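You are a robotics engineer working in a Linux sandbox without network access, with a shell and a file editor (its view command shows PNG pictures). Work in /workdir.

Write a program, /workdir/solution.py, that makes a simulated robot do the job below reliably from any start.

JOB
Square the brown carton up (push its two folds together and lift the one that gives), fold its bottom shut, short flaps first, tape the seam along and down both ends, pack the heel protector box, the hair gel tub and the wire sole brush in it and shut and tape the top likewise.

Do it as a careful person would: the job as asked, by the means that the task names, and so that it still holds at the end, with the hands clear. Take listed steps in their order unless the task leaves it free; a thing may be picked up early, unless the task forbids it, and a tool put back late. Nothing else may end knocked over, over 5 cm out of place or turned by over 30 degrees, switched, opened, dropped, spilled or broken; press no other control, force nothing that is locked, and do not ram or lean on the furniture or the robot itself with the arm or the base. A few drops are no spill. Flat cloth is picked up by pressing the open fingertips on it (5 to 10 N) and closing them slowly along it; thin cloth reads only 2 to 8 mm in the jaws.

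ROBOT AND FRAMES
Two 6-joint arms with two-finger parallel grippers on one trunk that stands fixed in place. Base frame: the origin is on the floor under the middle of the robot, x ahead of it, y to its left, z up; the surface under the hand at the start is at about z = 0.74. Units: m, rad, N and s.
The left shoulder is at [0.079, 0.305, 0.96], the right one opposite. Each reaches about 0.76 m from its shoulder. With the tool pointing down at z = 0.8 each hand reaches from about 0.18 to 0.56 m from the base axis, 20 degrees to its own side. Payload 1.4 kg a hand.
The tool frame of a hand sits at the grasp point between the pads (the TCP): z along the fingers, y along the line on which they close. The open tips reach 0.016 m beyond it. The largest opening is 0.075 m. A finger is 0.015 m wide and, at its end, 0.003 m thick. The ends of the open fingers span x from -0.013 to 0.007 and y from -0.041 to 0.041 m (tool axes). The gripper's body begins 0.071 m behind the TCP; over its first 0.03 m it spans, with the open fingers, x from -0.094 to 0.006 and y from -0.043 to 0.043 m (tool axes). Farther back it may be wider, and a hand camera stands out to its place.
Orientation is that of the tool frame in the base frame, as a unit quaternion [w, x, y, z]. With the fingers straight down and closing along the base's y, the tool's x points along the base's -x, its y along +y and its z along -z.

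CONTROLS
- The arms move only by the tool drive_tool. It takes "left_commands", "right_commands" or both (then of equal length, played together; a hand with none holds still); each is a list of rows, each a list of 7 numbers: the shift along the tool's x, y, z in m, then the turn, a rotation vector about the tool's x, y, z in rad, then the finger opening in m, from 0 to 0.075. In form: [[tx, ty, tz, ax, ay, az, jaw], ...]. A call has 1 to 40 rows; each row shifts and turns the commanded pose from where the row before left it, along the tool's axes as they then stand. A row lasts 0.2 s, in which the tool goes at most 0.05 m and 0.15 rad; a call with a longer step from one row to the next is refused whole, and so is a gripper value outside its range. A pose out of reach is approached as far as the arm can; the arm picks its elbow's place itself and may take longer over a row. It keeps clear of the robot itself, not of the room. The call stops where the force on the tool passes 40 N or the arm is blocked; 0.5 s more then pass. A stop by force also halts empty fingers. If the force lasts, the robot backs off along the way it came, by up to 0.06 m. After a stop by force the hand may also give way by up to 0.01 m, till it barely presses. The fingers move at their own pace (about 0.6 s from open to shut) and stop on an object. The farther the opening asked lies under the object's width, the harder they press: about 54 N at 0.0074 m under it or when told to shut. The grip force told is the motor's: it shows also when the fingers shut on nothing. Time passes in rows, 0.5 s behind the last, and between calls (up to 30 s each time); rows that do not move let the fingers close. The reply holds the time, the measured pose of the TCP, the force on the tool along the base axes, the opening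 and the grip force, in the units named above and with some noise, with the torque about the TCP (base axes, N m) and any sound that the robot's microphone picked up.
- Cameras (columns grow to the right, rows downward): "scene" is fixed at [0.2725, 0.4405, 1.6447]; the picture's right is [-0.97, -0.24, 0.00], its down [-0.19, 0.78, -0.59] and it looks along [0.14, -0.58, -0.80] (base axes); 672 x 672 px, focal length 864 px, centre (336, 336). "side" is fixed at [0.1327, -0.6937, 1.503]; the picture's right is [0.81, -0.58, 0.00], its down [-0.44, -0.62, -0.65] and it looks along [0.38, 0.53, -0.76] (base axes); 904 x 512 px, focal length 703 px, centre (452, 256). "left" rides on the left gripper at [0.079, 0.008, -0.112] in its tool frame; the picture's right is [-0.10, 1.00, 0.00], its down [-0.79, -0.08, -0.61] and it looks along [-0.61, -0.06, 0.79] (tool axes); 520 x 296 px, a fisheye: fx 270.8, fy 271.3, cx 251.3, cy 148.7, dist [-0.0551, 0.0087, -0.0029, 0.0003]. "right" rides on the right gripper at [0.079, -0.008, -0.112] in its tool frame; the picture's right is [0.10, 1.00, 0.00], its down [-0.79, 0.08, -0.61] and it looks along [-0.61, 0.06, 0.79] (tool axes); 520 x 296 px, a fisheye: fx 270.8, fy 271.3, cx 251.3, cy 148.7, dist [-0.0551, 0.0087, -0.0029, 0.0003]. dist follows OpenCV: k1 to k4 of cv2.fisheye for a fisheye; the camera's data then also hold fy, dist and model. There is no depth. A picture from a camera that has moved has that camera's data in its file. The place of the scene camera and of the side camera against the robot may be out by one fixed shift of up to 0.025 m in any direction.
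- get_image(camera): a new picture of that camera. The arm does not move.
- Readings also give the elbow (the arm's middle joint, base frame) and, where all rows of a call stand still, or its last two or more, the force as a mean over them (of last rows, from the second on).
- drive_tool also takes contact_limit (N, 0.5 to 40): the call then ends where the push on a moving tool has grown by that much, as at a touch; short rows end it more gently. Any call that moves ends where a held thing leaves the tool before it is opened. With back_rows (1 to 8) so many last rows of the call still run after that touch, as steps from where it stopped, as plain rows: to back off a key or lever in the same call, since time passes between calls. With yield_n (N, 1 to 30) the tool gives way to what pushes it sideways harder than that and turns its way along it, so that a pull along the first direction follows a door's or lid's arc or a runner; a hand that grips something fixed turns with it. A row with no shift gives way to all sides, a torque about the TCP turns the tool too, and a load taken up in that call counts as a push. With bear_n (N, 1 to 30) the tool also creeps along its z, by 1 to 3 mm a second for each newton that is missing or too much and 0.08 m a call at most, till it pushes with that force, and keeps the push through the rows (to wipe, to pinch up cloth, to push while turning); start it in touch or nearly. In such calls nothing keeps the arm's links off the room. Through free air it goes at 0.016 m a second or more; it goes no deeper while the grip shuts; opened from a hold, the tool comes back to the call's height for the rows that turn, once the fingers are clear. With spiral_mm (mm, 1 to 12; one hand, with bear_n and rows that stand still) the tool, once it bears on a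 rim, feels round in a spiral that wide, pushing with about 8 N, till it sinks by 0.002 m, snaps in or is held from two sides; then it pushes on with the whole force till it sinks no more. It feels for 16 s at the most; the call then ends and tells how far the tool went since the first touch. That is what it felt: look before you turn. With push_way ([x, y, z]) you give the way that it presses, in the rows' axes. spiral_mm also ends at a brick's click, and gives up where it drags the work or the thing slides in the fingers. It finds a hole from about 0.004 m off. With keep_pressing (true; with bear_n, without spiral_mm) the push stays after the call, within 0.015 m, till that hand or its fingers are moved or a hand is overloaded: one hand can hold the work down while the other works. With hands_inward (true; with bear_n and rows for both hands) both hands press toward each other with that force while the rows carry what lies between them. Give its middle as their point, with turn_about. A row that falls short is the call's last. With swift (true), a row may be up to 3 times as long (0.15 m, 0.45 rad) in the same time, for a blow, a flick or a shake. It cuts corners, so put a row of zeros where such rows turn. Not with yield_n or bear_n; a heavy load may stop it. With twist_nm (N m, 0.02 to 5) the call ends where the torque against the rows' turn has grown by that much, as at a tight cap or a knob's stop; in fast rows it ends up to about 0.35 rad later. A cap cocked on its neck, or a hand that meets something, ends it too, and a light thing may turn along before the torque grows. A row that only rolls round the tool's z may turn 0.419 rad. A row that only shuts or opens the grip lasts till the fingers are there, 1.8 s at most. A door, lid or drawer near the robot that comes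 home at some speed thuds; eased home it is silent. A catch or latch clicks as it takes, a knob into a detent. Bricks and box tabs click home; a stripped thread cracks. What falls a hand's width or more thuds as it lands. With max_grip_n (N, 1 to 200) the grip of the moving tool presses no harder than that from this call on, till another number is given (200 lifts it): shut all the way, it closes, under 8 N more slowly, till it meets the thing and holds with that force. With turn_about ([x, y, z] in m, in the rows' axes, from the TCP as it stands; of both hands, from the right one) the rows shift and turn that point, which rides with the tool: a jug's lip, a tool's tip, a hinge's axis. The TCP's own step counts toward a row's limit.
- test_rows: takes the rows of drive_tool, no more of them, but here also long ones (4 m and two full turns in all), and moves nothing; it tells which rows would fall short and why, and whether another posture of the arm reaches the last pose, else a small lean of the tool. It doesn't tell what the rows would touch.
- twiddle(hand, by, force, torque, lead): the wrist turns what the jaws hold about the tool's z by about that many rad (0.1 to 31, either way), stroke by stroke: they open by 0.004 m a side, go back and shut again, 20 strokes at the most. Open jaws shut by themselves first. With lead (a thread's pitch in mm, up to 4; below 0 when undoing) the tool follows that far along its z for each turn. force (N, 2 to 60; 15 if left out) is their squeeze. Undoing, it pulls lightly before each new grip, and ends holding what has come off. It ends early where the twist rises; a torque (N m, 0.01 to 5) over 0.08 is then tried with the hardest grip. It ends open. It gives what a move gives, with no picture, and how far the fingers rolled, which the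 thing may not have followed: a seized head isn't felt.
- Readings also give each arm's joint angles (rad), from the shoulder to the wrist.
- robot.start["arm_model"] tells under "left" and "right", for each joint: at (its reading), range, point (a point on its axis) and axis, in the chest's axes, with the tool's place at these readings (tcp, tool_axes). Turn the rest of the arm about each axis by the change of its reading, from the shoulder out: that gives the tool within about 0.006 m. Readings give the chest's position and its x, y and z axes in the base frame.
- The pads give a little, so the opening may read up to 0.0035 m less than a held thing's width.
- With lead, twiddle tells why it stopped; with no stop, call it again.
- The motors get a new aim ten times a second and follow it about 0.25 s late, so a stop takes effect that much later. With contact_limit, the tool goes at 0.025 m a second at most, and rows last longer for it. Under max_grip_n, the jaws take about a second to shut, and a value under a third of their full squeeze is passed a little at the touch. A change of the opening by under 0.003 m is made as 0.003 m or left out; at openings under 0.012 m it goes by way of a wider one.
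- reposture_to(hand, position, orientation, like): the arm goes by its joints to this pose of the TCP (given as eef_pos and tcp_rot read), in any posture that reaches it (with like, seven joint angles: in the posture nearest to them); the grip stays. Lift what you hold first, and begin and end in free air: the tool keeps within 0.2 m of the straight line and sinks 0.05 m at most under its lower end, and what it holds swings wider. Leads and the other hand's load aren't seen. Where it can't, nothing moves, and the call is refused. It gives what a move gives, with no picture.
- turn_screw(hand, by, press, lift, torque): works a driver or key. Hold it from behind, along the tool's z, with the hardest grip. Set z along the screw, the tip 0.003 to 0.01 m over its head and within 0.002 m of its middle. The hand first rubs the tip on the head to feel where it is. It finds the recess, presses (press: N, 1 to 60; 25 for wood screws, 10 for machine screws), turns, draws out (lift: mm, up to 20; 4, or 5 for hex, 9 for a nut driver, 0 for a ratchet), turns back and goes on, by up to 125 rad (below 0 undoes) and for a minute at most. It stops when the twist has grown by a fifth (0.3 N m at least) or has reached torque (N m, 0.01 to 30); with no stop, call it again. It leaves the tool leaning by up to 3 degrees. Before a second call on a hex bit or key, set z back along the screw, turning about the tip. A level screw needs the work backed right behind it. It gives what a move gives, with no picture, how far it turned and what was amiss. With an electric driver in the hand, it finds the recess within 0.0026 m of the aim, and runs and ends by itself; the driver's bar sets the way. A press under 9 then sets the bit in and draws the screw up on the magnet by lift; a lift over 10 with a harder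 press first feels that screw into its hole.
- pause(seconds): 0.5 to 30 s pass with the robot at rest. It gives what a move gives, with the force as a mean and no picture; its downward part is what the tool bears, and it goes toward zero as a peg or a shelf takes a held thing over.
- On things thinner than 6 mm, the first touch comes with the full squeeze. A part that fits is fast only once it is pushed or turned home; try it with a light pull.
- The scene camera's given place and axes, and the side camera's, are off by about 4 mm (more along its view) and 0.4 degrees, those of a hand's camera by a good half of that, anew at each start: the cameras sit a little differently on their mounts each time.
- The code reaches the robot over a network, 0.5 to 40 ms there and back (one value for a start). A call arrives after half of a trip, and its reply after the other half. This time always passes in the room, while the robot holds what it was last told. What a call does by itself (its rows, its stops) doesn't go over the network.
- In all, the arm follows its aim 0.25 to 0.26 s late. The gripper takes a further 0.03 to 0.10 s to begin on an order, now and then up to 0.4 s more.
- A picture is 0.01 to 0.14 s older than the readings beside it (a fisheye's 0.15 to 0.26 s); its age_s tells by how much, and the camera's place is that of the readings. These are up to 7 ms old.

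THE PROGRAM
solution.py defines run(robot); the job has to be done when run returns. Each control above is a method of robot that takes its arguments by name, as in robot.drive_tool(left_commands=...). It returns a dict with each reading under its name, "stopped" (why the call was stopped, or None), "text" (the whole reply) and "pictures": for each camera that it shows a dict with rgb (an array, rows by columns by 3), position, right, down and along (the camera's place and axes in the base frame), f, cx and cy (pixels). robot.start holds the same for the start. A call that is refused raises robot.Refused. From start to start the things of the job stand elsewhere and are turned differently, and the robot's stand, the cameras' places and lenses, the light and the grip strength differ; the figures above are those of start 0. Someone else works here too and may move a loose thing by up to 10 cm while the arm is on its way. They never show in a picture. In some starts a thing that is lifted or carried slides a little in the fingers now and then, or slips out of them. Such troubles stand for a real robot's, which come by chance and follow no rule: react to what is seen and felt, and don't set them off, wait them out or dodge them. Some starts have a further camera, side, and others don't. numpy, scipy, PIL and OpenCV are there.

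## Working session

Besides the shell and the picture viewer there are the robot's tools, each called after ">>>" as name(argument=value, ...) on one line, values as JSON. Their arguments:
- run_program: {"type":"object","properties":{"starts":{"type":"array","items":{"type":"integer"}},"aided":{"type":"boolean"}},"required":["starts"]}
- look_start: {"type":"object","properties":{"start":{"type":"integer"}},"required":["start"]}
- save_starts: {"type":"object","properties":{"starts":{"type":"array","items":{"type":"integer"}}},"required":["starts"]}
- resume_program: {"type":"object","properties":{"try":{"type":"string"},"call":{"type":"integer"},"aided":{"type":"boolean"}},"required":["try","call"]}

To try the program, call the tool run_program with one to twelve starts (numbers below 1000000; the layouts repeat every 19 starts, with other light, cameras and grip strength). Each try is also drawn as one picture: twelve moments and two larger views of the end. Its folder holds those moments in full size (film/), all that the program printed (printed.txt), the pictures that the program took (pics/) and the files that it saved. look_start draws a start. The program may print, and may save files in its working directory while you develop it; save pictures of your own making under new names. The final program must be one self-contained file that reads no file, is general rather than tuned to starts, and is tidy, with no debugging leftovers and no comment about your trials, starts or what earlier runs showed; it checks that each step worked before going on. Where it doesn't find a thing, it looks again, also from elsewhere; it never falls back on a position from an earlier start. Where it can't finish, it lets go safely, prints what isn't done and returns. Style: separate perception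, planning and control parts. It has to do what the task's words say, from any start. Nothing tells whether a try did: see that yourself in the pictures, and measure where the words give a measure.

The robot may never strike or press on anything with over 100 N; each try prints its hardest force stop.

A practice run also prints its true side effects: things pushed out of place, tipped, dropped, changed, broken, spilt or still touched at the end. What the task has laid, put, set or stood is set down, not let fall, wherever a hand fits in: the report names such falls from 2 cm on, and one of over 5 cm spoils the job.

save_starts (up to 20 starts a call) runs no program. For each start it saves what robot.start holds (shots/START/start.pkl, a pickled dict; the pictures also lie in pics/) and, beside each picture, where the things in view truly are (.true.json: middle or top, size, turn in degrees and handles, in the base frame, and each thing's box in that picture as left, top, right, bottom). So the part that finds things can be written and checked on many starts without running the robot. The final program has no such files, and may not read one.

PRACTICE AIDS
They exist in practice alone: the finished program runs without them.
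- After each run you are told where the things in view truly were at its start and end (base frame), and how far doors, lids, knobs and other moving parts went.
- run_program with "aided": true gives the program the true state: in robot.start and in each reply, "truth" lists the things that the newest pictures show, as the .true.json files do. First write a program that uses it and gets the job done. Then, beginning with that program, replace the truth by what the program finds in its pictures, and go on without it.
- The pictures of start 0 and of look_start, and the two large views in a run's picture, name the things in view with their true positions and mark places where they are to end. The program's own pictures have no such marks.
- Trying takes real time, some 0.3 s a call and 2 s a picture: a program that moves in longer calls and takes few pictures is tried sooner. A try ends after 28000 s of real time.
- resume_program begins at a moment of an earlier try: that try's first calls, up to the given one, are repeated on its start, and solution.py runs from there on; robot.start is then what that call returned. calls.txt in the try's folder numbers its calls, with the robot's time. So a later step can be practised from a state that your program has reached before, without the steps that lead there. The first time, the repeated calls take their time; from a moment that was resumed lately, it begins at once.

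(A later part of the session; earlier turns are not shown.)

```bash
cd /workdir; cat src/b8_space.py src/b9_plans.py
```

```text
# =============================================================================
# Planning: the room that the arms need
# =============================================================================

class Body:
    """The links and the hand of one arm as balls: rows of x, y, z and radius."""

    UPRIGHT = vec(0, 0, math.pi / 2, 0, math.pi / 2, 0)
    # Link, and the ball's place ahead of and above the shoulder in the upright posture.
    LINKS = [(0, 0, 0, 0.05), (1, 0, 0.09, 0.04), (1, 0, 0.18, 0.04), (1, 0, 0.264, 0.052), (2, 0.05, 0.315, 0.048),
             (2, 0.11, 0.324, 0.036), (2, 0.155, 0.324, 0.036), (2, 0.2, 0.324, 0.036), (2, 0.245, 0.324, 0.046),
             (3, 0.315, 0.372, 0.038), (4, 0.319, 0.324, 0.038)]
    PALM = ([(-0.044, 0, -0.128, 0.033), (0.08, 0, -0.114, 0.018), (0.045, 0, -0.12, 0.008), (0.015, 0, -0.125, 0.008)]
            + [(x, y, -0.084, 0.019) for x in (-0.077, -0.044, -0.011) for y in (-0.026, 0, 0.026)])
    FINGER = np.array([(-0.003, 0.002, 0.011, 0.005), (-0.0035, 0.0025, 0.0055, 0.006), (-0.004, 0.003, 0.0, 0.007),
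                       (-0.006, 0.004, -0.0075, 0.008), (-0.008, 0.005, -0.015, 0.009), (-0.0085, 0.006, -0.024, 0.01),
                       (-0.009, 0.007, -0.033, 0.011), (-0.026, 0.007, -0.036, 0.011), (-0.0105, 0.008, -0.045, 0.012),
                       (-0.012, 0.009, -0.056, 0.013), (-0.04, 0.009, -0.056, 0.013), (-0.068, 0.009, -0.06, 0.013)])
    ENDS = 14  # so many of the last balls are the slim ends of the two fingers
    GUARD = vec(*[0.008] * 9, 0.026, 0.01)  # the robot keeps its links so much farther from the other arm

    def __init__(self, kin):
        self.kin = kin
        back = [inverse(T) for T in kin.frames(self.UPRIGHT)]
        shoulder = apply(inverse(back[0]), kin.points[1])
        self.owner = [link[0] for link in self.LINKS]
        self.centres = np.array([(*apply(back[i], shoulder + vec(x, 0, z)), 1) for i, x, z, _ in self.LINKS])
        self.radii = [link[3] for link in self.LINKS]

    def hand(self, jaw):
        fingers = np.stack([(self.FINGER + vec(0, jaw / 2, 0, 0)) * vec(1, s, 1, 1) for s in (1, -1)], 1)
        return np.vstack([self.PALM, fingers[::-1].reshape(-1, 4)])

    def balls(self, q, held):
        """The arm's balls in a posture, followed by those that ride on the tool."""
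        frames = self.kin.frames(q)
        links = (frames[..., self.owner, :, :] @ self.centres[:, :, None])[..., 0]
        links[..., 3] = self.radii
        return np.concatenate([links, placed(frames[..., -1, :, :] @ self.kin.home, held)], -2)


def placed(T, balls):
    balls = np.asarray(balls, float).reshape(-1, 4)
    centres = apply(T, balls[:, :3])
    return np.concatenate([centres, np.broadcast_to(balls[:, 3:], centres.shape[:-1] + (1,))], -1)


def guarded(balls):
    """An arm's balls as large as the other arm has to take them."""
    balls = balls.copy()
    balls[..., :len(Body.GUARD), 3] += Body.GUARD
    return balls


def apart(a, b):
    """The least distance between two sets of balls."""
    p, q = a[..., :3], b[..., :3]
    squares = (p * p).sum(-1)[..., None] + (q * q).sum(-1)[..., None, :] - 2 * p @ np.swapaxes(q, -1, -2)
    return (np.sqrt(np.maximum(squares, 0)) - a[..., :, None, 3] - b[..., None, :, 3]).min((-1, -2))


class Obstacles:
    """Blocks to keep clear of, blocks that the fingertips may touch, and perhaps the other arm's balls."""

    ARM_GAP = 0.006

    def __init__(self, blocks, balls=None, touched=()):
        self.count = len(blocks)
        blocks = [*blocks, *touched]
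        back = inverse(np.array([b.frame for b in blocks]))
        self.turns, self.shifts = back[:, :3, :3].reshape(-1, 3).T, back[:, :3, 3].ravel()
        self.halves = np.array([b.half for b in blocks]).ravel()
        self.balls = balls

    def distances(self, balls):
        """Rows for the balls, columns for the blocks."""
        d = np.abs(balls[..., :3] @ self.turns + self.shifts) - self.halves
        x, y, z = d[..., 0::3], d[..., 1::3], d[..., 2::3]
        outside = np.sqrt(np.maximum(x, 0) ** 2 + np.maximum(y, 0) ** 2 + np.maximum(z, 0) ** 2)
        d = outside + np.minimum(np.maximum(np.maximum(x, y), z), 0) - balls[..., 3:]
        d[..., -Body.ENDS:, self.count:] = np.inf
        return d

    def room(self, balls):
        room = self.distances(balls).min((-1, -2))
        return room if self.balls is None else np.minimum(room, apart(guarded(balls), self.balls) - self.ARM_GAP)


def find_route(body, held, obstacles, start, goal, wanted=0.03):
    """Postures that lead from one posture to another with room to spare, or None."""
    kin = body.kin
    low, high = np.minimum(kin.limits[:, 0] + 0.1, np.minimum(start, goal)), np.maximum(kin.limits[:, 1] - 0.1, np.maximum(start, goal))
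    low[2] = min(0.5, start[2], goal[2])
    weights = vec(0.45, 0.45, 0.35, 0.2, 0.17, 0.08)
    ends = [(q, obstacles.room(body.balls(q, held)) - 0.002) for q in (start, goal)]
    rng = np.random.default_rng(0)

    def length(a, b):
        return np.linalg.norm((a - b) * weights, axis=-1)

    def fits(q):
        need = min(wanted, *(room + 0.15 * length(q, end) for end, room in ends))
        balls = body.balls(q, held)
        return obstacles.room(balls) >= need and np.linalg.norm(balls[len(body.LINKS) - 1, :2] - kin.base[:2]) > 0.1

    def clear(a, b):
        count = math.ceil(length(a, b) / 0.012)
        return all(fits(a + (b - a) * k / count) for k in rng.permutation(count) + 1)

    def chain(tree, i):
        return [] if i is None else chain(tree, tree[1][i]) + [tree[0][i]]

    if clear(start, goal):
        return [start, goal]
    trees = [([start], [None]), ([goal], [None])]
    for attempt in range(1500):
        (nodes, parents), (others, _) = trees[attempt % 2], trees[1 - attempt % 2]
        spread = 0.25 + attempt / 1000
        target = np.clip(start + rng.uniform(-0.1, 1.1) * (goal - start) + rng.normal(0, spread, 6), low, high)
        near = int(length(np.array(nodes), target).argmin())
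        q = nodes[near] + (target - nodes[near]) * min(1.0, rng.uniform(0.04, 0.2) / max(length(nodes[near], target), 1e-9))
        if not clear(nodes[near], q):
            continue
        nodes.append(q)
        parents.append(near)
        meet = int(length(np.array(others), q).argmin())
        if clear(q, others[meet]):
            i, j = (len(nodes) - 1, meet) if attempt % 2 == 0 else (meet, len(nodes) - 1)
            route = chain(trees[0], i) + chain(trees[1], j)[::-1]
            break
    else:
        return None
    for _ in range(40):
        i, j = sorted(rng.integers(0, len(route) - 1, 2))
        a, b = (route[k] + rng.uniform() * (route[k + 1] - route[k]) for k in (i, j))
        if i < j and clear(a, b):
            route = route[:i + 1] + [a, b] + route[j + 1:]
    short = [0]
    while short[-1] < len(route) - 1:
        short.append(next(k for k in range(len(route) - 1, short[-1], -1)
                          if k == short[-1] + 1 or clear(route[short[-1]], route[k])))
    return [route[k] for k in short]


# =============================================================================
# Planning: how to hold the hand
# =============================================================================

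def spread_turns():
    """Tool axes spread evenly over all ways in which the fingers point down or level."""
    out = []
    for slant in np.arange(0, 100, 9) * DEG:
        for heading in np.linspace(0, 2 * math.pi, max(1, round(36 * math.sin(slant))), endpoint=False):
            lean = rot(vec(math.sin(heading), -math.cos(heading), 0) * slant)
            out += [lean @ hand(roll) for roll in np.arange(-180, 180, 15) * DEG]
    return np.array(out)


TURNS = spread_turns()
TIP = vec(-0.003, 0, 0.016)  # the middle of the ends of the fingers
OPEN, SHUT, PINCH_JAW = 0.075, 0.0, 0.05
ALL = object()


def turns_about(y, slants=np.arange(-90, 91, 5) * DEG):
    """Tool axes for fingers that close along a level line, either way round."""
    return np.concatenate([rot(np.outer(slants, y)) @ axes(-Z, y * sign) for sign in (1, -1)])


def touching(point, normal, turns, jaw=0.0):
    """Tool poses whose fingertips just touch a face over one of its points."""
    proud = np.abs(normal @ turns)[..., :2] @ vec(0.007, jaw / 2 + 0.003)
    return pose(point + proud[..., None] * normal - turns @ TIP, turns)


class Stage:
    """One moment of a move: the poses to choose from, the push to exert and what stands round the arm."""

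    def __init__(self, poses, space, push=np.zeros(3)):
        self.poses, self.space, self.push = poses, space, push


def choose(arm, stages, jaw, cost=0.0, least=0.0):
    """The pick among the stages' poses that leaves most reach and room, as a path; None where there is none."""
    margin = np.min([arm.kin.margin(s.poses) for s in stages], 0)
    able = np.flatnonzero((margin > 0.05) & np.isfinite(cost))
    if not len(able):
        return None
    margin = np.min([arm.margin(s.poses[able], s.push) for s in stages], 0)
    score = np.where(margin > 0.05, 3 * np.minimum(margin, 0.3), -np.inf) - np.broadcast_to(cost, len(stages[0].poses))[able]
    order = np.argsort(-score)[:2000]
    able, score, held = able[order], score[order], arm.held(jaw)
    room = np.min([s.space.room(arm.body.balls(arm.kin.joints(s.poses[able]), held)) for s in stages], 0)
    score = np.where(room >= least, score + 75 * np.minimum(room, 0.02), -np.inf)
    best = int(score.argmax())
    arm.note = (round(float(margin[order][best]), 2), round(float(room[best]), 4), round(float(room.max()), 4))
    return [(s.poses[able[best]], s.push) for s in stages] if np.isfinite(score[best]) else None


def around(blocks, carton=None, touched=(), balls=None):
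    """The blocks, the table and the carton as obstacles; the fingertips may touch the table and the panels named."""
    panels = carton.panels() if carton else {}
    touched = panels if touched is ALL else touched
    return Obstacles([*blocks, *(b for k, b in panels.items() if k not in touched)], balls,
                     [TABLE_TOP, *(panels[k] for k in touched)])


def clearance(carton, blocks):
    """How far the carton's panels stay from the blocks."""
    grid = np.array([(x, 0, z) for x in (-1, -0.5, 0, 0.5, 1) for z in (-1, 0, 1)])
    points = np.vstack([apply(panel.frame, grid * panel.half) for panel in carton.panels().values()])
    return Obstacles(blocks).distances(np.column_stack([points, np.zeros(len(points))])).min() if blocks else np.inf


def each(choices, turns):
    """Every one of the choices with every one of the turns, as two arrays of equal length."""
    choices = np.asarray(choices, float)
    return np.repeat(choices, len(turns), 0), np.tile(turns, (len(choices), 1, 1))


def balls_along(arm, path, jaw):
    return [arm.balls(T, jaw) for T, _ in path]


# =============================================================================
# Planning: squaring the carton and moving it
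# =============================================================================

SQUEEZES = np.array([(2, 8), (3, 16), (5, 20), (9, 20), (14, 20), (20, 18), (28, 16), (38, 14), (50, 11), (65, 9), (80, 8),
                     (92, 6), (102, 3)]) * (DEG, 1)  # opening of the sleeve, and the push between its folds
OVERBEND = np.array([105, 115, 125, 135, 141]) * DEG


def plan_slide(left, right, sheet, goal, blocks):
    """Paths for two fingertips that press on the flat carton and drag it to another place."""
    spots = np.array([(x, 0.007, z) for x in (-0.13, -0.065, 0, 0.065, 0.13) for z in (-0.085, 0, 0.085)])
    places = [sheet.moved(blend(sheet.frame, goal.frame, s)) for s in np.linspace(0, 1, 5)]
    paths, pivot = {}, None
    for arm, outward in ((left, Y), (right, -Y)):
        spot, turns = each(spots, TURNS[TURNS[:, 2, 2] < -0.6][::3])
        cost = 1.0 + turns[:, 2, 2] - 4 * (spot @ (sheet.frame[:3, :3] + goal.frame[:3, :3]).T) @ outward
        if pivot is not None:
            cost = np.where(np.linalg.norm(spot - pivot, axis=1) > 0.16, cost, np.inf)
        others = balls_along(left, paths[left], SHUT) if paths else [None] * 9
        moments = [(places[0], 0.035, 0), (places[0], 0, 0), *((c, 0, 8) for c in places), (goal, 0, 0), (goal, 0.035, 0)]
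        paths[arm] = choose(arm, [Stage(touching(apply(c.frame, spot) + Z * h, Z, turns), around(blocks, c, ALL, balls), -Z * push)
                                  for (c, h, push), balls in zip(moments, others)], SHUT, cost, 0.004)
        if paths[arm] is None:
            return None
        pivot = apply(inverse(sheet.frame), apply(paths[arm][1][0], TIP))
    return paths


def plan_squeeze(left, right, sheet, blocks, gauge, lean):
    """Paths that push the folds together: the left fingertip stays on the table and the right one lifts its fold.

    A fold gives only if it is pushed at the height of its crease. Both hands lean outward with one finger on the table,
    so that the edge of the other finger is at that height; gauge is the opening of the right hand for this. The right
    one goes on alone till the sleeve is bent so far over that it springs back to square, and then lets it come up.
    """
    u = sheet.frame[:3, 0]
    v = np.cross(Z, u)
    near_fold = vec(*sheet.foot[:2], TABLE + Carton.CARD) - u * Carton.LENGTH / 2
    yaws, signs = np.tile(np.arange(-24, 25, 4) * DEG, 2), np.repeat([1, -1], 13)

    def wall(opening):
        return u * math.cos(opening) + Z * math.sin(opening)

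    def diagonal(opening):
        return u * Carton.LENGTH + wall(opening) * Carton.WIDTH

    def stage(edge, slant, jaw, opening, push):
        turns = rot(np.outer(yaws, Z)) @ rot(v * slant) @ axes(-Z, np.outer(signs, u))
        to_edge = TIP - np.sign(slant) * np.outer(signs, Y) * (jaw / 2 + 0.003)
        back = np.sign(slant) * np.outer(0.007 * np.abs(np.sin(yaws)), u)
        sleeve = Carton.lying(*sheet.foot, math.pi / 2 - opening)
        return Stage(pose(edge + back - (turns @ to_edge[..., None])[..., 0], turns), around(blocks, sleeve, ALL), push)

    def far_stage(opening, push, offset=0.0):
        slant = np.interp(opening, (50 * DEG, 135 * DEG), (35 * DEG, 12 * DEG))
        return stage(near_fold + diagonal(opening) + offset, slant, gauge, opening, push)

    flat = SQUEEZES[0, 0]
    stages = [stage(near_fold + Z * h - u * 0.016, -lean, SHUT, flat, -Z * push) for h, push in ((0.04, 0), (0, 3))]
    stages += [stage(near_fold, -lean, SHUT, min(a, 85 * DEG), unit(diagonal(a)) @ u * u * push - Z * 3) for a, push in SQUEEZES]
    near = choose(left, stages, SHUT, np.abs(yaws))
    stages = [far_stage(flat, -Z * push, Z * h + u * 0.016) for h, push in ((0.04, 0), (0, 3))]
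    stages += [far_stage(a, -unit(diagonal(a)) * push - Z * 3 * (a == flat)) for a, push in SQUEEZES]
    stages += [far_stage(a, -wall(a) * 6 + np.cross(wall(a), v) * 4.5) for a in OVERBEND]
    stages += [far_stage(a * DEG, -wall(a * DEG) * push, Z * h) for a, push, h in ((120, 3, 0), (100, 1, 0.003), (85, 0, 0.01))]
    far = choose(right, stages, gauge, np.abs(yaws))
    return None if near is None or far is None else {left: near, right: far}


def pinches(offsets):
    """Ways to pinch a flap over its free edge, in the flap's frame, and how far along the edge each of them is."""
    slants = np.arange(-75, 76, 5) * DEG
    inward = np.outer(np.sin(slants), X) - np.outer(np.cos(slants), Z)
    along, turns = each(offsets, np.concatenate([axes(inward, Y), axes(inward, -Y)]))
    return along, pose(np.outer(along, X) + vec(0, Carton.CARD / 2, 0.048), turns)


def plan_carry(arm, carton, goal, blocks, balls):
    """A path for a hand that pinches a long flap at the +z end, lifts the carton, turns it and sets it down.

    The hand cannot be held level near the table, so it bends the flap of a lying carton up a little as it takes it.
    """
    lying = carton.frame[2, 2] < 0.5
    level = TABLE + 0.15 if lying else carton.frame[2, 3] + 0.02
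    lifted = [shifted(T, Z * (level - T[2, 3])) for T in (carton.frame, goal)]
    places = [*(blend(*lifted, s) for s in np.linspace(0.2 * lying, 1, 7)), shifted(goal, -Z * 0.003)]
    if min(clearance(carton.moved(T), blocks) for T in places) < 0.008:
        return None
    along, pinch = pinches(np.arange(-0.06, 0.061, 0.02))
    bend = -18 * DEG * lying
    moments = [(carton.frame, bend, 0.055), (carton.frame, bend, 0), *((T, 0, 0) for T in places), (places[-1], 0, 0.055)]
    for side in (FAR,) if lying else (FAR, NEAR):
        stages = []
        for T, angle, back in moments:
            there = carton.moved(T)
            solid = [panel for key, panel in there.panels().items() if key != (side, 1)]
            grip = there.flap(side, 1, there.flaps[1][side] + angle) @ pinch @ pose(-Z * back)
            stages.append(Stage(grip, around(blocks + solid, balls=balls)))
        path = choose(arm, stages, PINCH_JAW, 6 * np.abs(along) + 0.5 * np.abs(pinch[:, 0, 2]), 0.002)
        if path:
            return path
    return None


# =============================================================================
# Planning: shutting the flaps
# =============================================================================

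SHORTS_IN = {LEFT: 90 * DEG, RIGHT: 90 * DEG}
BRACING = 42 * DEG  # from this angle on a short flap keeps the sleeve square
CREASE_JAW = 0.064
TRAPPING = 42 * DEG  # from this angle on a long flap holds the short ones down


def plan_roll(arm, carton, side, blocks):
    """A path for fingers that pinch a long flap at its left end, turn it in about its hinge and let it come back."""
    along = np.sign(carton.flap(side, 1)[:3, 0] @ carton.frame[:3, 0])
    slants = np.arange(40, 131, 5) * DEG
    inward = np.outer(np.sin(slants), X * along) - np.outer(np.cos(slants), Z)
    pinch = pose((-along * 0.078, Carton.CARD / 2, 0.047), np.concatenate([axes(inward, Y), axes(inward, -Y)]))
    back = pinch @ pose(-Z * 0.055)
    first = carton.flaps[1][side]
    moments = [(first, back, 0), (first, pinch, 0), *((a, pinch, 7) for a in np.linspace(first, max(first, TRAPPING), 3))]
    moments += [(a * DEG, pinch, 7) for a in (56, 70, 84)] + [(66 * DEG, pinch, 4), (48 * DEG, pinch, 0), (48 * DEG, back, 0)]
    stages = []
    for angle, grip, push in moments:
        state = carton.folded({**SHORTS_IN, side: angle})
        solid = [panel for key, panel in state.panels().items() if key not in ((side, 1), (LEFT, 1))]
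        stages.append(Stage(state.flap(side, 1) @ grip, around(blocks + solid), -Z * push))
    return choose(arm, stages, 0.01, 0.3 * np.tile(np.abs(slants - 75 * DEG), 2), -0.016)


def plan_brace(arm, carton, blocks):
    """A path for fingers that pinch the right flap and turn it part way in, where it keeps the sleeve square.

    The hand slants far to the near side, to leave room for the other one.
    """
    _, pinch = pinches([0.025 * np.sign(carton.flap(RIGHT, 1)[:3, 0] @ carton.frame[:3, 1])])
    square = Carton(carton.frame, 0.0, carton.flaps)
    first = carton.flaps[1][RIGHT]
    moments = [(carton, first, 0.05, 0), (carton, first, 0, 0), (square, first, 0, 2),
               *((square, a, 0, 2) for a in np.linspace(first, max(first, BRACING), 4)[1:]),
               *((square, max(first, 15 * DEG), *rest) for rest in ((0, 4), (0, 0), (0.05, 0)))]
    stages = []
    for state, angle, back, push in moments:
        solid = [panel for key, panel in state.panels().items() if key != (RIGHT, 1)]
        stages.append(Stage(state.flap(RIGHT, 1, angle) @ shifted(pinch, Z * back), around(blocks + solid), -Z * push))
    return choose(arm, stages, 0.02, 10 * np.abs(stages[2].poses[:, :3, 2] @ carton.frame[:3, 1] - 0.8))


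def plan_crease(arm, carton, side, blocks, early, late):
    """A path for open fingers that fold a short flap in and then pinch it against its wall, so that it stays down.

    One finger leads the flap and the other ends up outside the wall. The balls of the other arm are given for the time
    till the flap is level and for the time after.
    """
    wall, f = carton.wall(side), carton.frame[:3, 1]
    out = wall[:3, 1]
    turns = np.array([rot(out * pitch) @ rot(np.cross(Z, out) * lean) @ axes(-Z, out * sign) for sign in (1, -1)
                      for pitch in np.arange(-50, 51, 5) * DEG for lean in np.arange(5, 26, 5) * DEG])
    aside, turns = each(np.arange(-0.02, 0.031, 0.01), turns)
    inward = -turns[:, :, 1] * np.sign(turns[:, :, 1] @ out)[:, None]

    def stage(angle, point, finger, balls):
        state = carton.folded({side: angle})
        poses = pose(point + np.outer(aside, f) - inward * finger - turns @ TIP, turns)
        return Stage(poses, around(blocks, state, [(side, 1)], balls))

    angles = np.linspace(min(carton.flaps[1][side], 90 * DEG), 90 * DEG, 6)
    stages = [stage(a, apply(carton.flap(side, 1, a), (0, Carton.CARD + off, 0.05)), CREASE_JAW / 2 + 0.004, early)
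              for a, off in zip([angles[0], *angles], [0.016] + [0] * 6)]
    for angle, depth in ((110, 0.025), (130, 0.046), (130, -0.08)):
        stages.append(stage(angle * DEG, apply(wall, (0, -0.011, Carton.HINGE[0] - depth)), 0.0, late))
    stages.insert(0, Stage(shifted(stages[0].poses, Z * 0.03 + out * 0.01), stages[0].space))
    return choose(arm, stages, CREASE_JAW, 10 * np.abs(aside) + 2 * np.abs(inward[:, 2] - 0.25))


CLAMPING = [(0.055, OPEN), (0.03, OPEN), (0.02, 0.07), (0.012, 0.055), (0.006, 0.04), (0, 0.03), (-0.003, 0.03)]


def plan_clamp(arm, carton, blocks):
    """A path for open fingers that come down on both long flaps and draw together as these shut."""
    u, f = carton.frame[:3, 0], carton.frame[:3, 1]
    turns = turns_about(f)
    shut = around(blocks, carton.folded(dict.fromkeys(range(4), 90 * DEG)), ALL)
    seam = apply(carton.frame, (-0.05, 0, Carton.HINGE[1] + Carton.CARD))
    stages = [Stage(touching(seam + Z * height, Z, turns), shut) for height, _ in CLAMPING]
    stages.append(Stage(stages[-1].poses, shut, -Z * 14))
    path = choose(arm, stages, 0.06, 2 * np.abs(turns[:, :, 2] @ u - 0.65))
    return path and path[:-1]
```

```bash
cd /workdir; cat src/c_control.py src/d_steps.py
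```

```text
# =============================================================================
# Control
# =============================================================================

ROW_TIME, MAX_ROWS = 0.2, 40
SIDES = ("left", "right")
STIFFNESS = vec(80, 80, 80, 10, 10, 10)  # N m per rad, from the shoulder to the wrist
LEVERS = vec(0.5, 0.5, 0.35, 0.25, 0.19, 0.06)  # about how far the fingertips are from each joint's axis
FINGERTIP = vec(0, 0, 0.016)
NO_FORCE = np.zeros(3)
MAX_STRAIN = 0.114  # an arm that trails its command by much more counts as blocked


class Trouble(Exception):
    """A step that did not work."""


class Arm:
    """One arm: its model, its last reading, the pose aimed at and the pose that it was told for that."""

    def __init__(self, side, reading, model):
        self.side = side
        self.kin = Kinematics(model[side], np.array(reading["chest position"]))
        self.body = Body(self.kin)
        self.read(reading)
        self.aim, self.told, self.adrift = self.pose.copy(), self.pose.copy(), False
        self.push, self.point = NO_FORCE, FINGERTIP  # the force that this point of the tool is to exert
        self.weight, self.weight_at = 0.0, vec(0, 0, 0)  # what the hand carries
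        self.cargo = np.zeros((0, 4))
        self.trim = np.zeros(6)  # what is added to the joints against friction and unforeseen loads
        self.jaw = OPEN if self.width > OPEN - 0.003 else self.width

    def read(self, reading):
        w, x, y, z = reading[self.side + "_tcp_rot"]
        self.pose = pose(reading[self.side + "_eef_pos"], Rotation.from_quat([x, y, z, w]).as_matrix())
        self.force = np.array(reading.get(self.side + "_mean force", reading[self.side + "_ft_force"]))
        self.moment = np.array(reading[self.side + "_moment"])
        self.width = reading[self.side + "_grip_width"]
        self.q = np.array(reading[self.side + "_joint angles"])[[0, 1, 3, 4, 5, 6]]

    def halt(self):
        """After a stop the robot holds the arm about where it is; just where is not known."""
        self.aim, self.told, self.push = self.pose.copy(), self.pose.copy(), NO_FORCE
        self.trim, self.adrift = np.zeros(6), True

    @property
    def lag(self):
        """From where the working point is to where it is aimed, leaving out the way in which it pushes."""
        lag = apply(self.aim, self.point) - apply(self.pose, self.point)
        return lag - self.push * (self.push @ lag) / max(self.push @ self.push, 1e-9)

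    def give(self, T, push):
        """The posture at a pose, and how far its soft joints give way under the load and the push."""
        q = self.kin.joints(T)
        torque = sum((force[..., None, :] @ self.kin.jacobian(q, apply(T, point))[..., :3, :])[..., 0, :]
                     for point, force in ((self.point, push), (self.weight_at, Z * self.weight)))
        return q, torque / STIFFNESS

    def loaded(self, T, push):
        """The pose to tell so that the soft arm stands at T while it bears its load and pushes."""
        q, give = self.give(T, push)
        behind = (T if gap(T, self.pose)[0] < 0.04 else self.aim)[:3, 3] - self.pose[:3, 3]
        for share in np.arange(1.0, 0.0, -0.04):
            told = self.kin.forward(q + share * (give + self.trim)) @ inverse(self.kin.forward(q)) @ T
            if np.linalg.norm(told[:3, 3] - T[:3, 3] + behind) < MAX_STRAIN:
                break
        return told

    def retrim(self, most, gain=0.8):
        """Make up for what the arm trails behind its aim, with about so many newtons at most."""
        limit = most * LEVERS / STIFFNESS
        wanted = shifted(self.aim, apply(self.pose, self.point) + self.lag - apply(self.aim, self.point))
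        self.trim = np.clip(self.trim + gain * (self.kin.joints(wanted) - self.kin.joints(self.pose)), -limit, limit)

    def margin(self, T, push=NO_FORCE):
        """How far (rad) the arm stays from its limits at a pose, and at the pose that it is told for that."""
        q, give = self.give(T, push)
        return np.minimum(self.kin.margin(T), self.kin.slack(q + give))

    def held(self, jaw=None):
        """The balls that ride on the tool: its cargo, then the hand."""
        return np.vstack([self.cargo, self.body.hand(max(self.jaw, self.width) if jaw is None else jaw)])

    def balls(self, T=None, jaw=None):
        """The room that the arm takes from the other one."""
        return guarded(self.body.balls(self.kin.joints(self.aim if T is None else T), self.held(jaw)))


class Rig:
    """The robot, driven by tool poses in the base frame. A stage is a pose, or a pose and a push."""

    def __init__(self, robot, model=None):
        self.robot = robot
        self.left, self.right = self.arms = [Arm(s, robot.start, model or robot.start["arm_model"]) for s in SIDES]
        self.reply = robot.start

    def note(self, reply):
        self.reply = reply
        for arm in self.arms:
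            arm.read(reply)
        return reply

    def follow(self, paths, jaws=None, speed=0.15, spin=0.6, **options):
        """Lead the arms through their lists of stages, in step. Returns why it stopped early, or None."""
        jaws = jaws or {}
        arms = [a for a in self.arms if a in paths or a in jaws]
        steps = {a: [(a.aim, a.push, a.told)] for a in arms}
        for i in range(max([len(p) for p in paths.values()] + [1])):
            goals = {}
            for a in arms:
                stage = paths[a][min(i, len(paths[a]) - 1)] if a in paths else (a.aim, a.push)
                aim, push = stage if isinstance(stage, tuple) else (stage, NO_FORCE)
                goals[a] = (aim, push, a.loaded(aim, push) if a in paths else a.told)
            gaps = [gap(steps[a][-1][2], goals[a][2]) for a in arms]
            count = max(1, *(math.ceil(max(d / speed, r / spin) / ROW_TIME - 1e-6) for d, r in gaps))
            for a in arms:
                start, goal = steps[a][-1], goals[a]
                steps[a] += [(blend(start[0], goal[0], s), (1 - s) * start[1] + s * goal[1], blend(start[2], goal[2], s))
                             for s in np.arange(1, count + 1) / count]
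        for a in arms:
            a.jaw = float(np.clip(jaws.get(a, a.jaw), SHUT, OPEN))
        for first in range(0, len(steps[arms[0]]) - 1, MAX_ROWS):
            parts = {a: steps[a][first:first + MAX_ROWS + 1] for a in arms}
            rows = {a.side + "_commands": [self._row(A[2], B[2], a.jaw) for A, B in zip(p, p[1:])]
                    for a, p in parts.items()}
            reply = self.note(self.robot.drive_tool(**rows, **options))
            stopped = reply["stopped"] or ("out of reach" if "out of reach" in reply["text"] else None)
            if stopped:
                for a in self.arms if reply["stopped"] else arms:
                    a.halt()
                return stopped
            for a in arms:
                a.aim, a.push, a.told = parts[a][-1]
        return None

    @staticmethod
    def _row(A, B, jaw):
        step = inverse(A) @ B
        return [float(v) for v in (*step[:3, 3], *rotvec(step[:3, :3]), jaw)]

    def move(self, arm, *path, jaw=None, **options):
        return self.follow({arm: list(path)}, {} if jaw is None else {arm: jaw}, **options)

    def other(self, arm):
        return self.right if arm is self.left else self.left

    def travel(self, arm, goal, blocks, jaw=None, speed=0.24):
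        """Take an arm through free air to a pose, round the blocks and the other arm."""
        arm.trim = np.zeros(6)
        if arm.adrift:
            self.reposture(arm, arm.pose)
        held = arm.held(None if jaw is None else max(jaw, arm.width))
        route = find_route(arm.body, held, Obstacles(blocks, self.other(arm).balls()),
                           arm.kin.joints(arm.aim), arm.kin.joints(goal))
        if route is None:
            raise Trouble("the %s arm has no free way" % arm.side)
        path = []
        for a, b in zip(route, route[1:]):
            count = max(1, math.ceil(np.abs(b - a).max() / 0.02))
            path += [arm.kin.forward(a + (b - a) * k / count) for k in range(1, count + 1)]
        rows = [arm.aim]
        for T, ahead in zip(path, path[1:]):
            far, turn = gap(rows[-1], ahead)
            if max(far / speed, turn / 0.7) > 0.9 * ROW_TIME:
                rows.append(T)
        return self.move(arm, *rows[1:], goal, jaw=jaw, speed=speed, spin=0.7)

    def reposture(self, arm, goal):
        """Go to a pose by the joints; this also ties the robot's commanded pose to the one on record."""
        told = arm.loaded(goal, NO_FORCE)
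        x, y, z, w = Rotation.from_matrix(told[:3, :3]).as_quat()
        self.note(self.robot.reposture_to(hand=arm.side, position=told[:3, 3].tolist(), orientation=[w, x, y, z],
                                          like=np.insert(arm.q, 2, 0.0).tolist()))
        arm.aim, arm.push, arm.told, arm.adrift = goal, NO_FORCE, told, False

    def creep(self, paths, most=10.0, jaws=None, near=0.005, tries=3, speed=0.06, **options):
        """Lead the arms through their stages, catching up at each, so that they keep to the way against resistance."""
        for i in range(max(len(p) for p in paths.values())):
            lags = dict.fromkeys(paths, np.inf)
            for _ in range(tries):
                stopped = self.follow({a: [p[min(i, len(p) - 1)]] for a, p in paths.items()},
                                      {a: j[i] for a, j in (jaws or {}).items()}, speed=speed, **options)
                if stopped:
                    return stopped
                for a in paths:
                    stuck = np.linalg.norm(a.lag) > max(0.7 * lags[a], 0.01)
                    a.retrim(most, 2.0 if stuck else 0.8)
                    lags[a] = np.linalg.norm(a.lag)
                if max(lags.values()) < near:
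                    break
        return None

    def settle(self, arm, rounds=2):
        """Take out what the soft arm trails behind its aim in free air."""
        for _ in range(rounds):
            if max(np.multiply(gap(arm.pose, arm.aim), (1, 0.1))) < 0.002:
                break
            arm.retrim(8.0)
            self.move(arm, arm.aim)

    def grip(self, arm, jaw, **options):
        return self.follow({}, {arm: jaw}, **options)

    def rest(self, seconds=0.5):
        self.note(self.robot.pause(seconds=seconds))


# =============================================================================
# The job, step by step
# =============================================================================

PARKS = {"left": pose((0.26, 0.44, 1.0), hand(0.5)), "right": pose((0.24, -0.55, 1.0), hand(-0.9))}
SQUARING_YAW, TIPPING_YAW, TAPING_YAW = np.array([-100, -108, -56]) * DEG


def part(paths, first, last=None):
    return {arm: path[first:last] for arm, path in paths.items()}


class Job:
    def __init__(self, rig, eye):
        self.rig, self.eye = rig, eye
        self.left, self.right = rig.arms

    @property
    def carton(self):
        return self.eye.carton

    def solids(self):
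        return [TABLE_TOP, *self.eye.blocks(), *self.carton.panels().values()]

    def park(self, *arms):
        for arm in arms or self.rig.arms:
            self.rig.travel(arm, PARKS[arm.side], self.solids())

    def approach(self, paths, *jaws):
        """Bring the hands to the first stages of their paths."""
        for (arm, path), jaw in zip(paths.items(), jaws):
            self.rig.travel(arm, path[0][0], self.solids(), jaw)
        for arm in paths:
            self.rig.settle(arm)

    # ----- the carton as a whole

    def carry(self, goals):
        """Take the carton by a flap to the first of these places that a hand can reach."""
        rig, blocks = self.rig, self.eye.blocks()
        plans = ((arm, goal, plan_carry(arm, self.carton, goal.frame, blocks, rig.other(arm).balls()))
                 for goal in goals for arm in rig.arms)
        arm, goal, path = next((plan for plan in plans if plan[2]), (None, None, None))
        if path is None:
            raise Trouble("no hand can carry the carton on")
        DBG('carry', arm.side, cs(goal), arm.note)
        self.approach({arm: path}, PINCH_JAW)
        rig.move(arm, path[1], speed=0.06)
        SHOW('in')
        rig.grip(arm, SHUT)
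        SHOW('pinch')
        rig.move(arm, path[2], speed=0.08, spin=0.4)
        SHOW('lift')
        rig.move(arm, *path[3:-2], speed=0.1, spin=0.5)
        rig.settle(arm)
        SHOW('turned')
        rig.move(arm, path[-2], speed=0.05)
        SHOW('down')
        rig.grip(arm, PINCH_JAW)
        rig.move(arm, path[-1], speed=0.08)
        self.eye.look(goal)
        SHOW('free')

    # ----- the flaps

    def work_in(self, arm, path, steady):
        """Fold a short flap along a path while the other hand keeps to its stage.

        Where the flap's corner jams on a long flap the hand eases off, and the sleeve then slips square.
        """
        rig = self.rig
        for before, stage in zip(path, path[1:]):
            way = unit(stage[0][:3, 3] - before[0][:3, 3])
            for _ in range(5):
                stopped = rig.creep({arm: [stage], rig.other(arm): [steady]}, most=13, tries=3, near=0.009)
                if not stopped and arm.lag @ way < 0.013:
                    break
                SHOW('jam')
                arm.trim = np.zeros(6)
                rig.move(arm, shifted(arm.aim, -arm.lag - unit(arm.lag + 1e-6 * Z) * 0.006), speed=0.08)
            else:
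                raise Trouble("a short flap jams")

    def pinch_crease(self, arm, path):
        rig = self.rig
        rig.creep({arm: path[8:10]}, most=12, near=0.008)
        SHOW('down')
        arm.trim = np.zeros(6)
        rig.follow({arm: [path[9]]}, {arm: 0.025})
        rig.grip(arm, 0.025)
        SHOW('pinched %.4f' % arm.width)
        rig.grip(arm, 0.052)
        rig.move(arm, path[10], speed=0.15)

    def crease_left_flap(self):
        """Bend the left flap so far over that it stays down, while the right hand keeps the sleeve square."""
        left, right, rig, blocks = self.left, self.right, self.rig, self.eye.blocks()
        brace = plan_brace(right, self.carton, blocks)
        self.approach({right: brace}, 0.03)
        rig.move(right, brace[1], speed=0.06)
        rig.settle(right)
        rig.grip(right, SHUT)
        rig.move(right, *brace[2:6], speed=0.06, spin=0.4)
        self.eye.look(self.carton.folded({RIGHT: BRACING}))
        SHOW('braced'); MARK()
        crease = plan_crease(left, self.carton, LEFT, blocks, *balls_along(right, brace[5:7], 0.004))
        DBG(left.note)
        self.approach({left: crease}, CREASE_JAW)
        rig.move(left, crease[1], speed=0.1)
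        self.work_in(left, crease[1:8], brace[5])
        right.trim = np.zeros(6)
        rig.move(right, brace[6], speed=0.08, spin=0.5)
        self.pinch_crease(left, crease)
        rig.move(right, brace[7], speed=0.08, spin=0.5)
        rig.grip(right, 0.03)
        rig.move(right, brace[8], speed=0.08)
        self.eye.look(self.carton.folded({LEFT: 82 * DEG, RIGHT: 15 * DEG}))
        SHOW('creased'); MARK()
        if self.carton.flaps[1][LEFT] < 0.9: raise Trouble('crease')

    def take_long_flap(self, side):
        left, rig = self.left, self.rig
        roll = plan_roll(left, self.carton, side, self.eye.blocks())
        self.approach({left: roll}, 0.036)
        rig.move(left, roll[1], speed=0.08)
        rig.grip(left, SHUT)
        rig.move(left, roll[2])
        self.eye.look()
        SHOW('pinch'); MARK()
        return roll

    def roll_long_flap(self, side, roll):
        left, rig = self.left, self.rig
        left.trim = np.zeros(6)
        for stage in roll[3:8]:
            rig.move(left, stage, speed=0.1, spin=0.6)
            SHOW('roll')
        rig.move(left, *roll[8:10], speed=0.08, spin=0.5)
        rig.grip(left, 0.016)
        rig.move(left, roll[10], speed=0.08)
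        self.eye.look(self.carton.folded({side: 46 * DEG}))
        SHOW('let go'); MARK()

    def fold_flaps(self):
        left, right, rig, blocks = self.left, self.right, self.rig, self.eye.blocks()
        roll = self.take_long_flap(NEAR)
        crease = plan_crease(right, self.carton, RIGHT, blocks, left.balls(), left.balls())
        DBG(right.note)
        self.approach({right: crease}, CREASE_JAW)
        rig.move(right, crease[1], speed=0.1)
        self.work_in(right, crease[1:8], roll[2])
        left.trim = np.zeros(6)
        rig.move(left, roll[2])
        self.pinch_crease(right, crease)
        self.roll_long_flap(NEAR, roll)
        self.roll_long_flap(FAR, self.take_long_flap(FAR))

    def clamp(self):
        path = plan_clamp(self.left, self.carton, self.eye.blocks())
        self.approach({self.left: path}, OPEN)
        for stage, (_, jaw) in zip(path[1:], CLAMPING[1:]):
            self.rig.creep({self.left: [stage]}, most=22, jaws={self.left: [jaw]}, near=0.004)
            SHOW('clamp')
```

```bash
cd /workdir; cat src/dbg.py exp/j2.py tools/mk.sh tools/lib.py; cat src/b0_camera.py
```

```text
# ---- development helpers
import pickle, sys, os, json
np.set_printoptions(precision=4, suppress=True, linewidth=200)
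MEM={}
import io
class _P(pickle.Pickler):
    def persistent_id(s,o): return o.__name__ if isinstance(o,type) and globals().get(o.__name__) is o and o.__module__==__name__ else None
    def reducer_override(s,o):
        if type(o).__module__==__name__ and not isinstance(o,type) and hasattr(o,'__dict__') and not callable(o): return (object.__new__,(type(o),),o.__dict__)
        return NotImplemented
class _U(pickle.Unpickler):
    def persistent_load(s,n): return globals()[n]
def pdump(o,f):
    with open(f,'wb') as h: _P(h).dump(o)
def pload(f):
    with open(f,'rb') as h: return _U(h).load()
def _key(r):
    return '/workdir/states/'+'_'.join(str(v) for v in [r['time_s'],*r['left_eef_pos'],*r['right_eef_pos']])+'.pkl'
def mark(rig,tag=''):
    """remember the bookkeeping so that a try can be resumed here"""
    rig.rest(); MEM['n']=rig.robot.n
    pdump(dict(arms=[{k:v for k,v in a.__dict__.items() if k not in ('kin','body','pose','force','moment','width','q')} for a in rig.arms],mem=MEM),_key(rig.reply))
    print('MARK',tag,'t',rig.reply['time_s'],'call',rig.robot.n)
class Counter:
    def __init__(s,r): s._r=r; s.n=0; s.start=r.start; s.Refused=r.Refused
    def __getattr__(s,k):
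        f=getattr(s._r,k)
        def g(**kw):
            s.n+=1
            return f(**kw)
        return g
def get_rig(robot):
    robot=Counter(robot)
    rig=Rig(robot, robot.start.get('arm_model') or pickle.load(open('/workdir/shots/0/start.pkl','rb'))['arm_model'])
    r=robot.start; now=np.array([r['time_s'],*r['left_eef_pos'],*r['right_eef_pos']])
    cand=sorted((np.linalg.norm((np.array(f[:-4].split('_'),float)-now)*([0.002]+[1]*6)),-os.path.getmtime('/workdir/states/'+f),f) for f in os.listdir('/workdir/states'))
    if r['time_s']>0: print('resume at',now,'nearest',cand[0][0])
    if r['time_s']>0 and cand[0][0]<0.03:
        d=pload('/workdir/states/'+cand[0][2])
        if 'arms' in d:
            for a,v in zip(rig.arms,d['arms']): a.__dict__.update(v)
        else:
            for a,t,j in zip(rig.arms,d['told'],d['jaw']): a.told=t; a.aim=t; a.jaw=j
        MEM.update(d['mem']); robot.n=MEM.get('n',0)
    return rig
def tip_pose(p,R):
    return pose(np.array(p)-0.016*R[:,2],R)
def flat_frame(th):
    c=th['brown carton']
    return pose([c['centre'][0],c['centre'][1],0.74],rot(Z*c['yaw']*DEG))
def things(reply):
    t=reply.get('truth')
    if t is None: return {}
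    if isinstance(t,dict): t=t.get('things',t)
    return {x['name']:x for x in t}
def tr(rig, names=None):
    th=things(rig.reply)
    out=[]
    c=th.get('brown carton')
    w=th.get('brown carton left wall') or th.get('brown carton right wall')
    if w and w['now']>60: out.append(box_str(th))
    elif c: out.append(f"C{c['centre']} y{c['yaw']:.0f} t{c['tilt']}".replace(', ',' '))
    g=lambda n: f"{th['brown carton '+n]['now']:.0f}" if 'brown carton '+n in th else '?'
    if th:
        out.append('W '+g('left wall')+' '+g('right wall'))
        for e in ('bottom','top'): out.append(e[0]+' '+' '.join(g(f'{s} {e} flap') for s in ('left','right','front','back')))
    for n in names or []:
        if n in th: out.append(f"{n.split()[-1]} {th[n]['centre']} y{th[n]['yaw']} t{th[n].get('tilt')}".replace(', ',' '))
    return '|'.join(out)
def I(v,k=1): return '('+' '.join(f'{x*k:.0f}' for x in v)+')'
def st(rig, tag, arms=None, names=None):
    s=f"[{tag}] "
    for a in (rig.arms if arms is None else arms):
        d=a.pose[:3,3]-a.aim[:3,3]
        s+=f"{a.side[0].upper()}{I(a.pose[:3,3],1000)} lag{I(d,1000)} F{I(a.force)} "
    extra=''
    print(s+tr(rig,names), ('STOP '+str(rig.reply['stopped'])[:80]) if rig.reply.get('stopped') else '', extra or '')
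_n=[0]
def snap(rig, tag, *cams):
    for c in cams:
        r=rig.robot.get_image(camera=c)
        if 'truth' in r: rig.reply=dict(rig.reply, truth=r['truth'])
        p=r['pictures'][c]
        _n[0]+=1
        cv2.imwrite(f"s{_n[0]:03d}_{tag}_{c}.png", p['rgb'][:,:,::-1])
        pickle.dump(dict(pic=p, truth=things(r), q={a.side:a.q for a in rig.arms}, pose={a.side:a.pose for a in rig.arms}), open(f"s{_n[0]:03d}_{tag}_{c}.pkl",'wb'))

LOG=[]
_follow=Rig.follow
def _logged(self,*a,**k):
    for arm,p in a[0].items():
        m=min(arm.kin.margin(arm.loaded(*(s if isinstance(s,tuple) else (s,NO_FORCE)))) for s in p)
        if m<0.01: print('!!MARGIN',arm.side,round(m,3))
    r=_follow(self,*a,**k)
    extra=[l for l in self.reply['text'].split('\n') if not l.startswith(('time_s','left_','right_','chest','left joints allow','right joints allow')) and 'stops so far' not in l]
    if extra: print('  <'+' | '.join(extra).replace('heard: ','').replace('; the commanded pose is now the measured one','').replace('stopped in ','')[:150]+'>',end='')
    LOG.append(dict(t=self.reply['time_s'],stop=r,truth=things(self.reply),**{x.side:dict(told=x.told.copy(),aim=x.aim.copy(),text=self.reply['text'],pose=x.pose.copy(),q=x.q.copy(),F=x.force.copy(),M=x.moment.copy(),w=x.width) for x in self.arms}))
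    with open('log.pkl','ab') as f: pickle.dump(LOG[-1],f)
    return r
Rig.follow=_logged
def load_log(d):
    out=[]
    with open(d+'/log.pkl','rb') as f:
        while True:
            try: out.append(pickle.load(f))
            except EOFError: return out

def true_carton(th):
    NAMES={0:'right',1:'front',2:'left',3:'back'}
    g=lambda n: th.get('brown carton'+n)
    w=g(' left wall') or g(' right wall')
    ang=w['now'] if w else 180-g(' back wall')['now'] if g(' back wall') else 90
    c=Carton(np.eye(4),(ang-90)*DEG); A=[];B=[]
    for s,n in NAMES.items():
        t=g('' if n=='front' else f' {n} wall')
        if t: A.append(apply(c.wall(s),[0,0.0018,0])); B.append(t['centre'])
        for e,en in ((-1,'bottom'),(1,'top')):
            t=g(f' {n} {en} flap')
            if t: A.append(c.flap(s,e)[:3,3]); B.append(t['pivot']); c.flaps[e][s]=t['now']*DEG
    A=np.array(A);B=np.array(B)
    if len(A)<3: return None
    R=Rotation.align_vectors(B-B.mean(0),A-A.mean(0))[0].as_matrix()
    c.frame=pose(B.mean(0)-R@A.mean(0),R)
    return c
def box_str(th):
    c=true_carton(th)
    return '?' if c is None else f"box{I(c.frame[:3,3],1000)} yaw{yaw_of(c.frame)/DEG:.0f} up{I(c.frame[:3,2],100)}"
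def true_blocks(th, carton=True, skip=()):
    out=[]
    for n,t in th.items():
        if 'size' in t and 'centre' in t and not n.startswith('brown') and n not in skip:
            out.append(Block(pose(t['centre'],rot(Z*t['yaw']*DEG)),t['size']))
    if carton and true_carton(th): out+=list(true_carton(th).panels().values())
    return out
def see(rig,cams=('scene','side')):
    """merge what the fixed cameras truly show into MEM['th']"""
    th={k:v for k,v in MEM.get('th',{}).items() if not k.startswith('brown')}
    for c in cams:
        try: th.update(things(rig.robot.get_image(camera=c)))
        except rig.robot.Refused: pass
    MEM['th']=th; rig.reply=dict(rig.reply,truth=list(th.values()))
    return th
def why(arm,stages,jaw,k=3):
    """which stage, ball and block bind the best reachable candidates"""
    m=np.min([arm.margin(s.poses,s.push) for s in stages],0); ok=np.flatnonzero(m>0.05)
    if not len(ok): print('no reach; best',m.max(),[round(float(arm.margin(s.poses,s.push).max()),2) for s in stages]); return
    B=[arm.body.balls(arm.kin.joints(s.poses[ok]),arm.held(jaw)) for s in stages]
    room=np.array([s.space.room(b) for s,b in zip(stages,B)])
    for j in np.argsort(-room.min(0))[:k]:
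        i=room[:,j].argmin(); d=stages[i].space.distances(B[i][j]); w=np.unravel_index(d.argmin(),d.shape)
        print(' z',I(stages[i].poses[ok[j]][:3,2],100),'x',I(stages[i].poses[ok[j]][:3,0],100),'rooms',I(room[:,j],1000),'ball,block',int(w[0]),int(w[1]),I([d.min()],1000))

def named_like(c,R):
    z180=lambda c: Carton(c.frame@pose(R=rot(Z*math.pi)),c.skew,{e:np.roll(c.flaps[e],2) for e in (-1,1)})
    return max((c,c.flipped(),z180(c),z180(c.flipped())),key=lambda k:np.trace(k.frame[:3,:3].T@R))
def true_sheet(th):
    F=flat_frame(th); return Carton.lying(F[0,3],F[1,3],yaw_of(F),88*DEG)
def cs(c): return f"c{I(c.frame[:3,3],1000)} yaw{yaw_of(c.frame)/DEG:.0f} z{I(c.frame[:3,2],100)} sk{c.skew/DEG:.0f} +{I(c.flaps[1]/DEG)} -{I(c.flaps[-1]/DEG)}"

class TrueEye:
    """stands in for perception while the steps are developed"""
    def __init__(s,rig):
        s.rig=rig; s.carton=None; s.th={}
        if 'eye' in MEM: s.__dict__.update(MEM['eye'])
        else: s.th.update(things(rig.robot.start))
    def save(s): MEM['eye']={k:v for k,v in s.__dict__.items() if k!='rig'}
    def look(s,expected=None,cams=('scene','side')):
        th={}
        for c in cams:
            try: th.update(things(s.rig.robot.get_image(camera=c)))
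            except s.rig.robot.Refused: pass
        old=expected or s.carton; CTX.pop('R',None); s.th={k:v for k,v in s.th.items() if not k.startswith('brown')}; s.th.update(th)
        c=true_carton(th)
        if c is not None:
            if old is None: old=true_sheet(th)
            s.carton=named_like(c,old.frame[:3,:3])
        s.save(); return s.carton
    def blocks(s,skip=()): return true_blocks(s.th,False,skip)

CTX={}
def DBG(*a): print(*a)
def MARK(): mark(CTX['rig'])
def SHOW(tag,cams=('scene',)):
    rig=CTX['rig']; th={}
    for c in cams: th.update(things(rig.robot.get_image(camera=c)))
    c=true_carton(th); old=CTX['eye'].carton
    if c is not None and old is not None: c=named_like(c,CTX.get('R',old.frame[:3,:3])); CTX['R']=c.frame[:3,:3]
    print(f'[{tag}]',cs(c).replace('z(0 0 100)','').replace('-0 ','0 ').replace('-0)','0)').replace('z(0 0 100)','').split(' -(')[0] if c else '?',*[a.side[0].upper()+I(apply(a.pose,a.point)-apply(a.aim,a.point),1000)+I(a.force) for a in rig.arms])
def get_job(robot):
    rig=get_rig(robot); eye=TrueEye(rig); CTX.update(rig=rig,eye=eye); return Job(rig,eye)
def run(robot):
    j=get_job(robot); c=j.eye.look()
    try: j.crease_left_flap(); j.fold_flaps(); j.park(j.right); j.clamp(); MARK()
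    except Trouble as e: print('TROUBLE',e)
#!/bin/bash
# usage: mk.sh exp/foo.py  -> builds an experiment as solution.py
cd /workdir
cat $(ls src/[a-d]_*.py src/[a-d][0-9]_*.py 2>/dev/null | sort) src/dbg.py "$@" > solution.py
python3 -m py_compile solution.py
import glob as _g
for _f in sorted(_g.glob('/workdir/src/[a-d]*_*.py'))+['/workdir/src/dbg.py']:
    exec(compile(open(_f).read(),_f,'exec'))
def start(i): return pickle.load(open(f'/workdir/shots/{i}/start.pkl','rb'))
_s=start(0)
KIN={s:Kinematics(_s['arm_model'][s],np.array(_s['chest position'])) for s in SIDES}
BODY={s:Body(KIN[s]) for s in SIDES}


# =============================================================================
# Perception
# =============================================================================

class View:
    """One picture with the camera that took it."""

    def __init__(self, picture, name=""):
        self.name = name
        self.rgb = np.ascontiguousarray(picture["rgb"])
        self.height, self.width = self.rgb.shape[:2]
        turn = np.column_stack([picture["right"], picture["down"], picture["along"]])
        self.pose = pose(picture["position"], Rotation.from_matrix(turn).as_matrix())
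        self.focal = vec(picture["f"], picture.get("fy", picture["f"]))
        self.centre = vec(picture["cx"], picture["cy"]) - 0.5
        self.dist = np.array(picture["dist"]) if picture.get("model") == "fisheye" else None

    @property
    def place(self):
        return self.pose[:3, 3]

    def _bent(self, angle):
        a2 = angle * angle
        k = self.dist
        return angle * (1 + a2 * (k[0] + a2 * (k[1] + a2 * (k[2] + a2 * k[3]))))

    def project(self, points):
        p = (np.asarray(points, float) - self.place) @ self.pose[:3, :3]
        if self.dist is None:
            return p[..., :2] / np.maximum(p[..., 2:], 1e-6) * self.focal + self.centre
        r = np.maximum(np.linalg.norm(p[..., :2], axis=-1, keepdims=True), 1e-9)
        angle = np.minimum(np.arctan2(r, p[..., 2:]), 1.7)
        return p[..., :2] / r * self._bent(angle) * self.focal + self.centre

    def rays(self, pixels):
        d = (np.asarray(pixels, float) - self.centre) / self.focal
        if self.dist is None:
            p = np.concatenate([d, np.ones_like(d[..., :1])], -1)
            p /= np.linalg.norm(p, axis=-1, keepdims=True)
        else:
            r = np.maximum(np.linalg.norm(d, axis=-1, keepdims=True), 1e-9)
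            angle = r.copy()
            for _ in range(8):
                angle = angle + (r - self._bent(angle))
            p = np.concatenate([d / r * np.sin(angle), np.cos(angle)], -1)
        return p @ self.pose[:3, :3].T

    def on_level(self, pixels, z):
        """Where the pixels' rays meet the level plane at that height."""
        d = self.rays(pixels)
        return self.place + d * ((z - self.place[2]) / np.minimum(d[..., 2:], -1e-6))

    def inside(self, pixels, border=0):
        return ((pixels[..., 0] >= border) & (pixels[..., 0] <= self.width - 1 - border)
                & (pixels[..., 1] >= border) & (pixels[..., 1] <= self.height - 1 - border))

    def sample(self, image, points):
        """The image's values at a two-dimensional array of points in space."""
        pixels = np.clip(self.project(points), -9, 4000).astype(np.float32)
        return cv2.remap(image, pixels[..., 0], pixels[..., 1], cv2.INTER_LINEAR)
```

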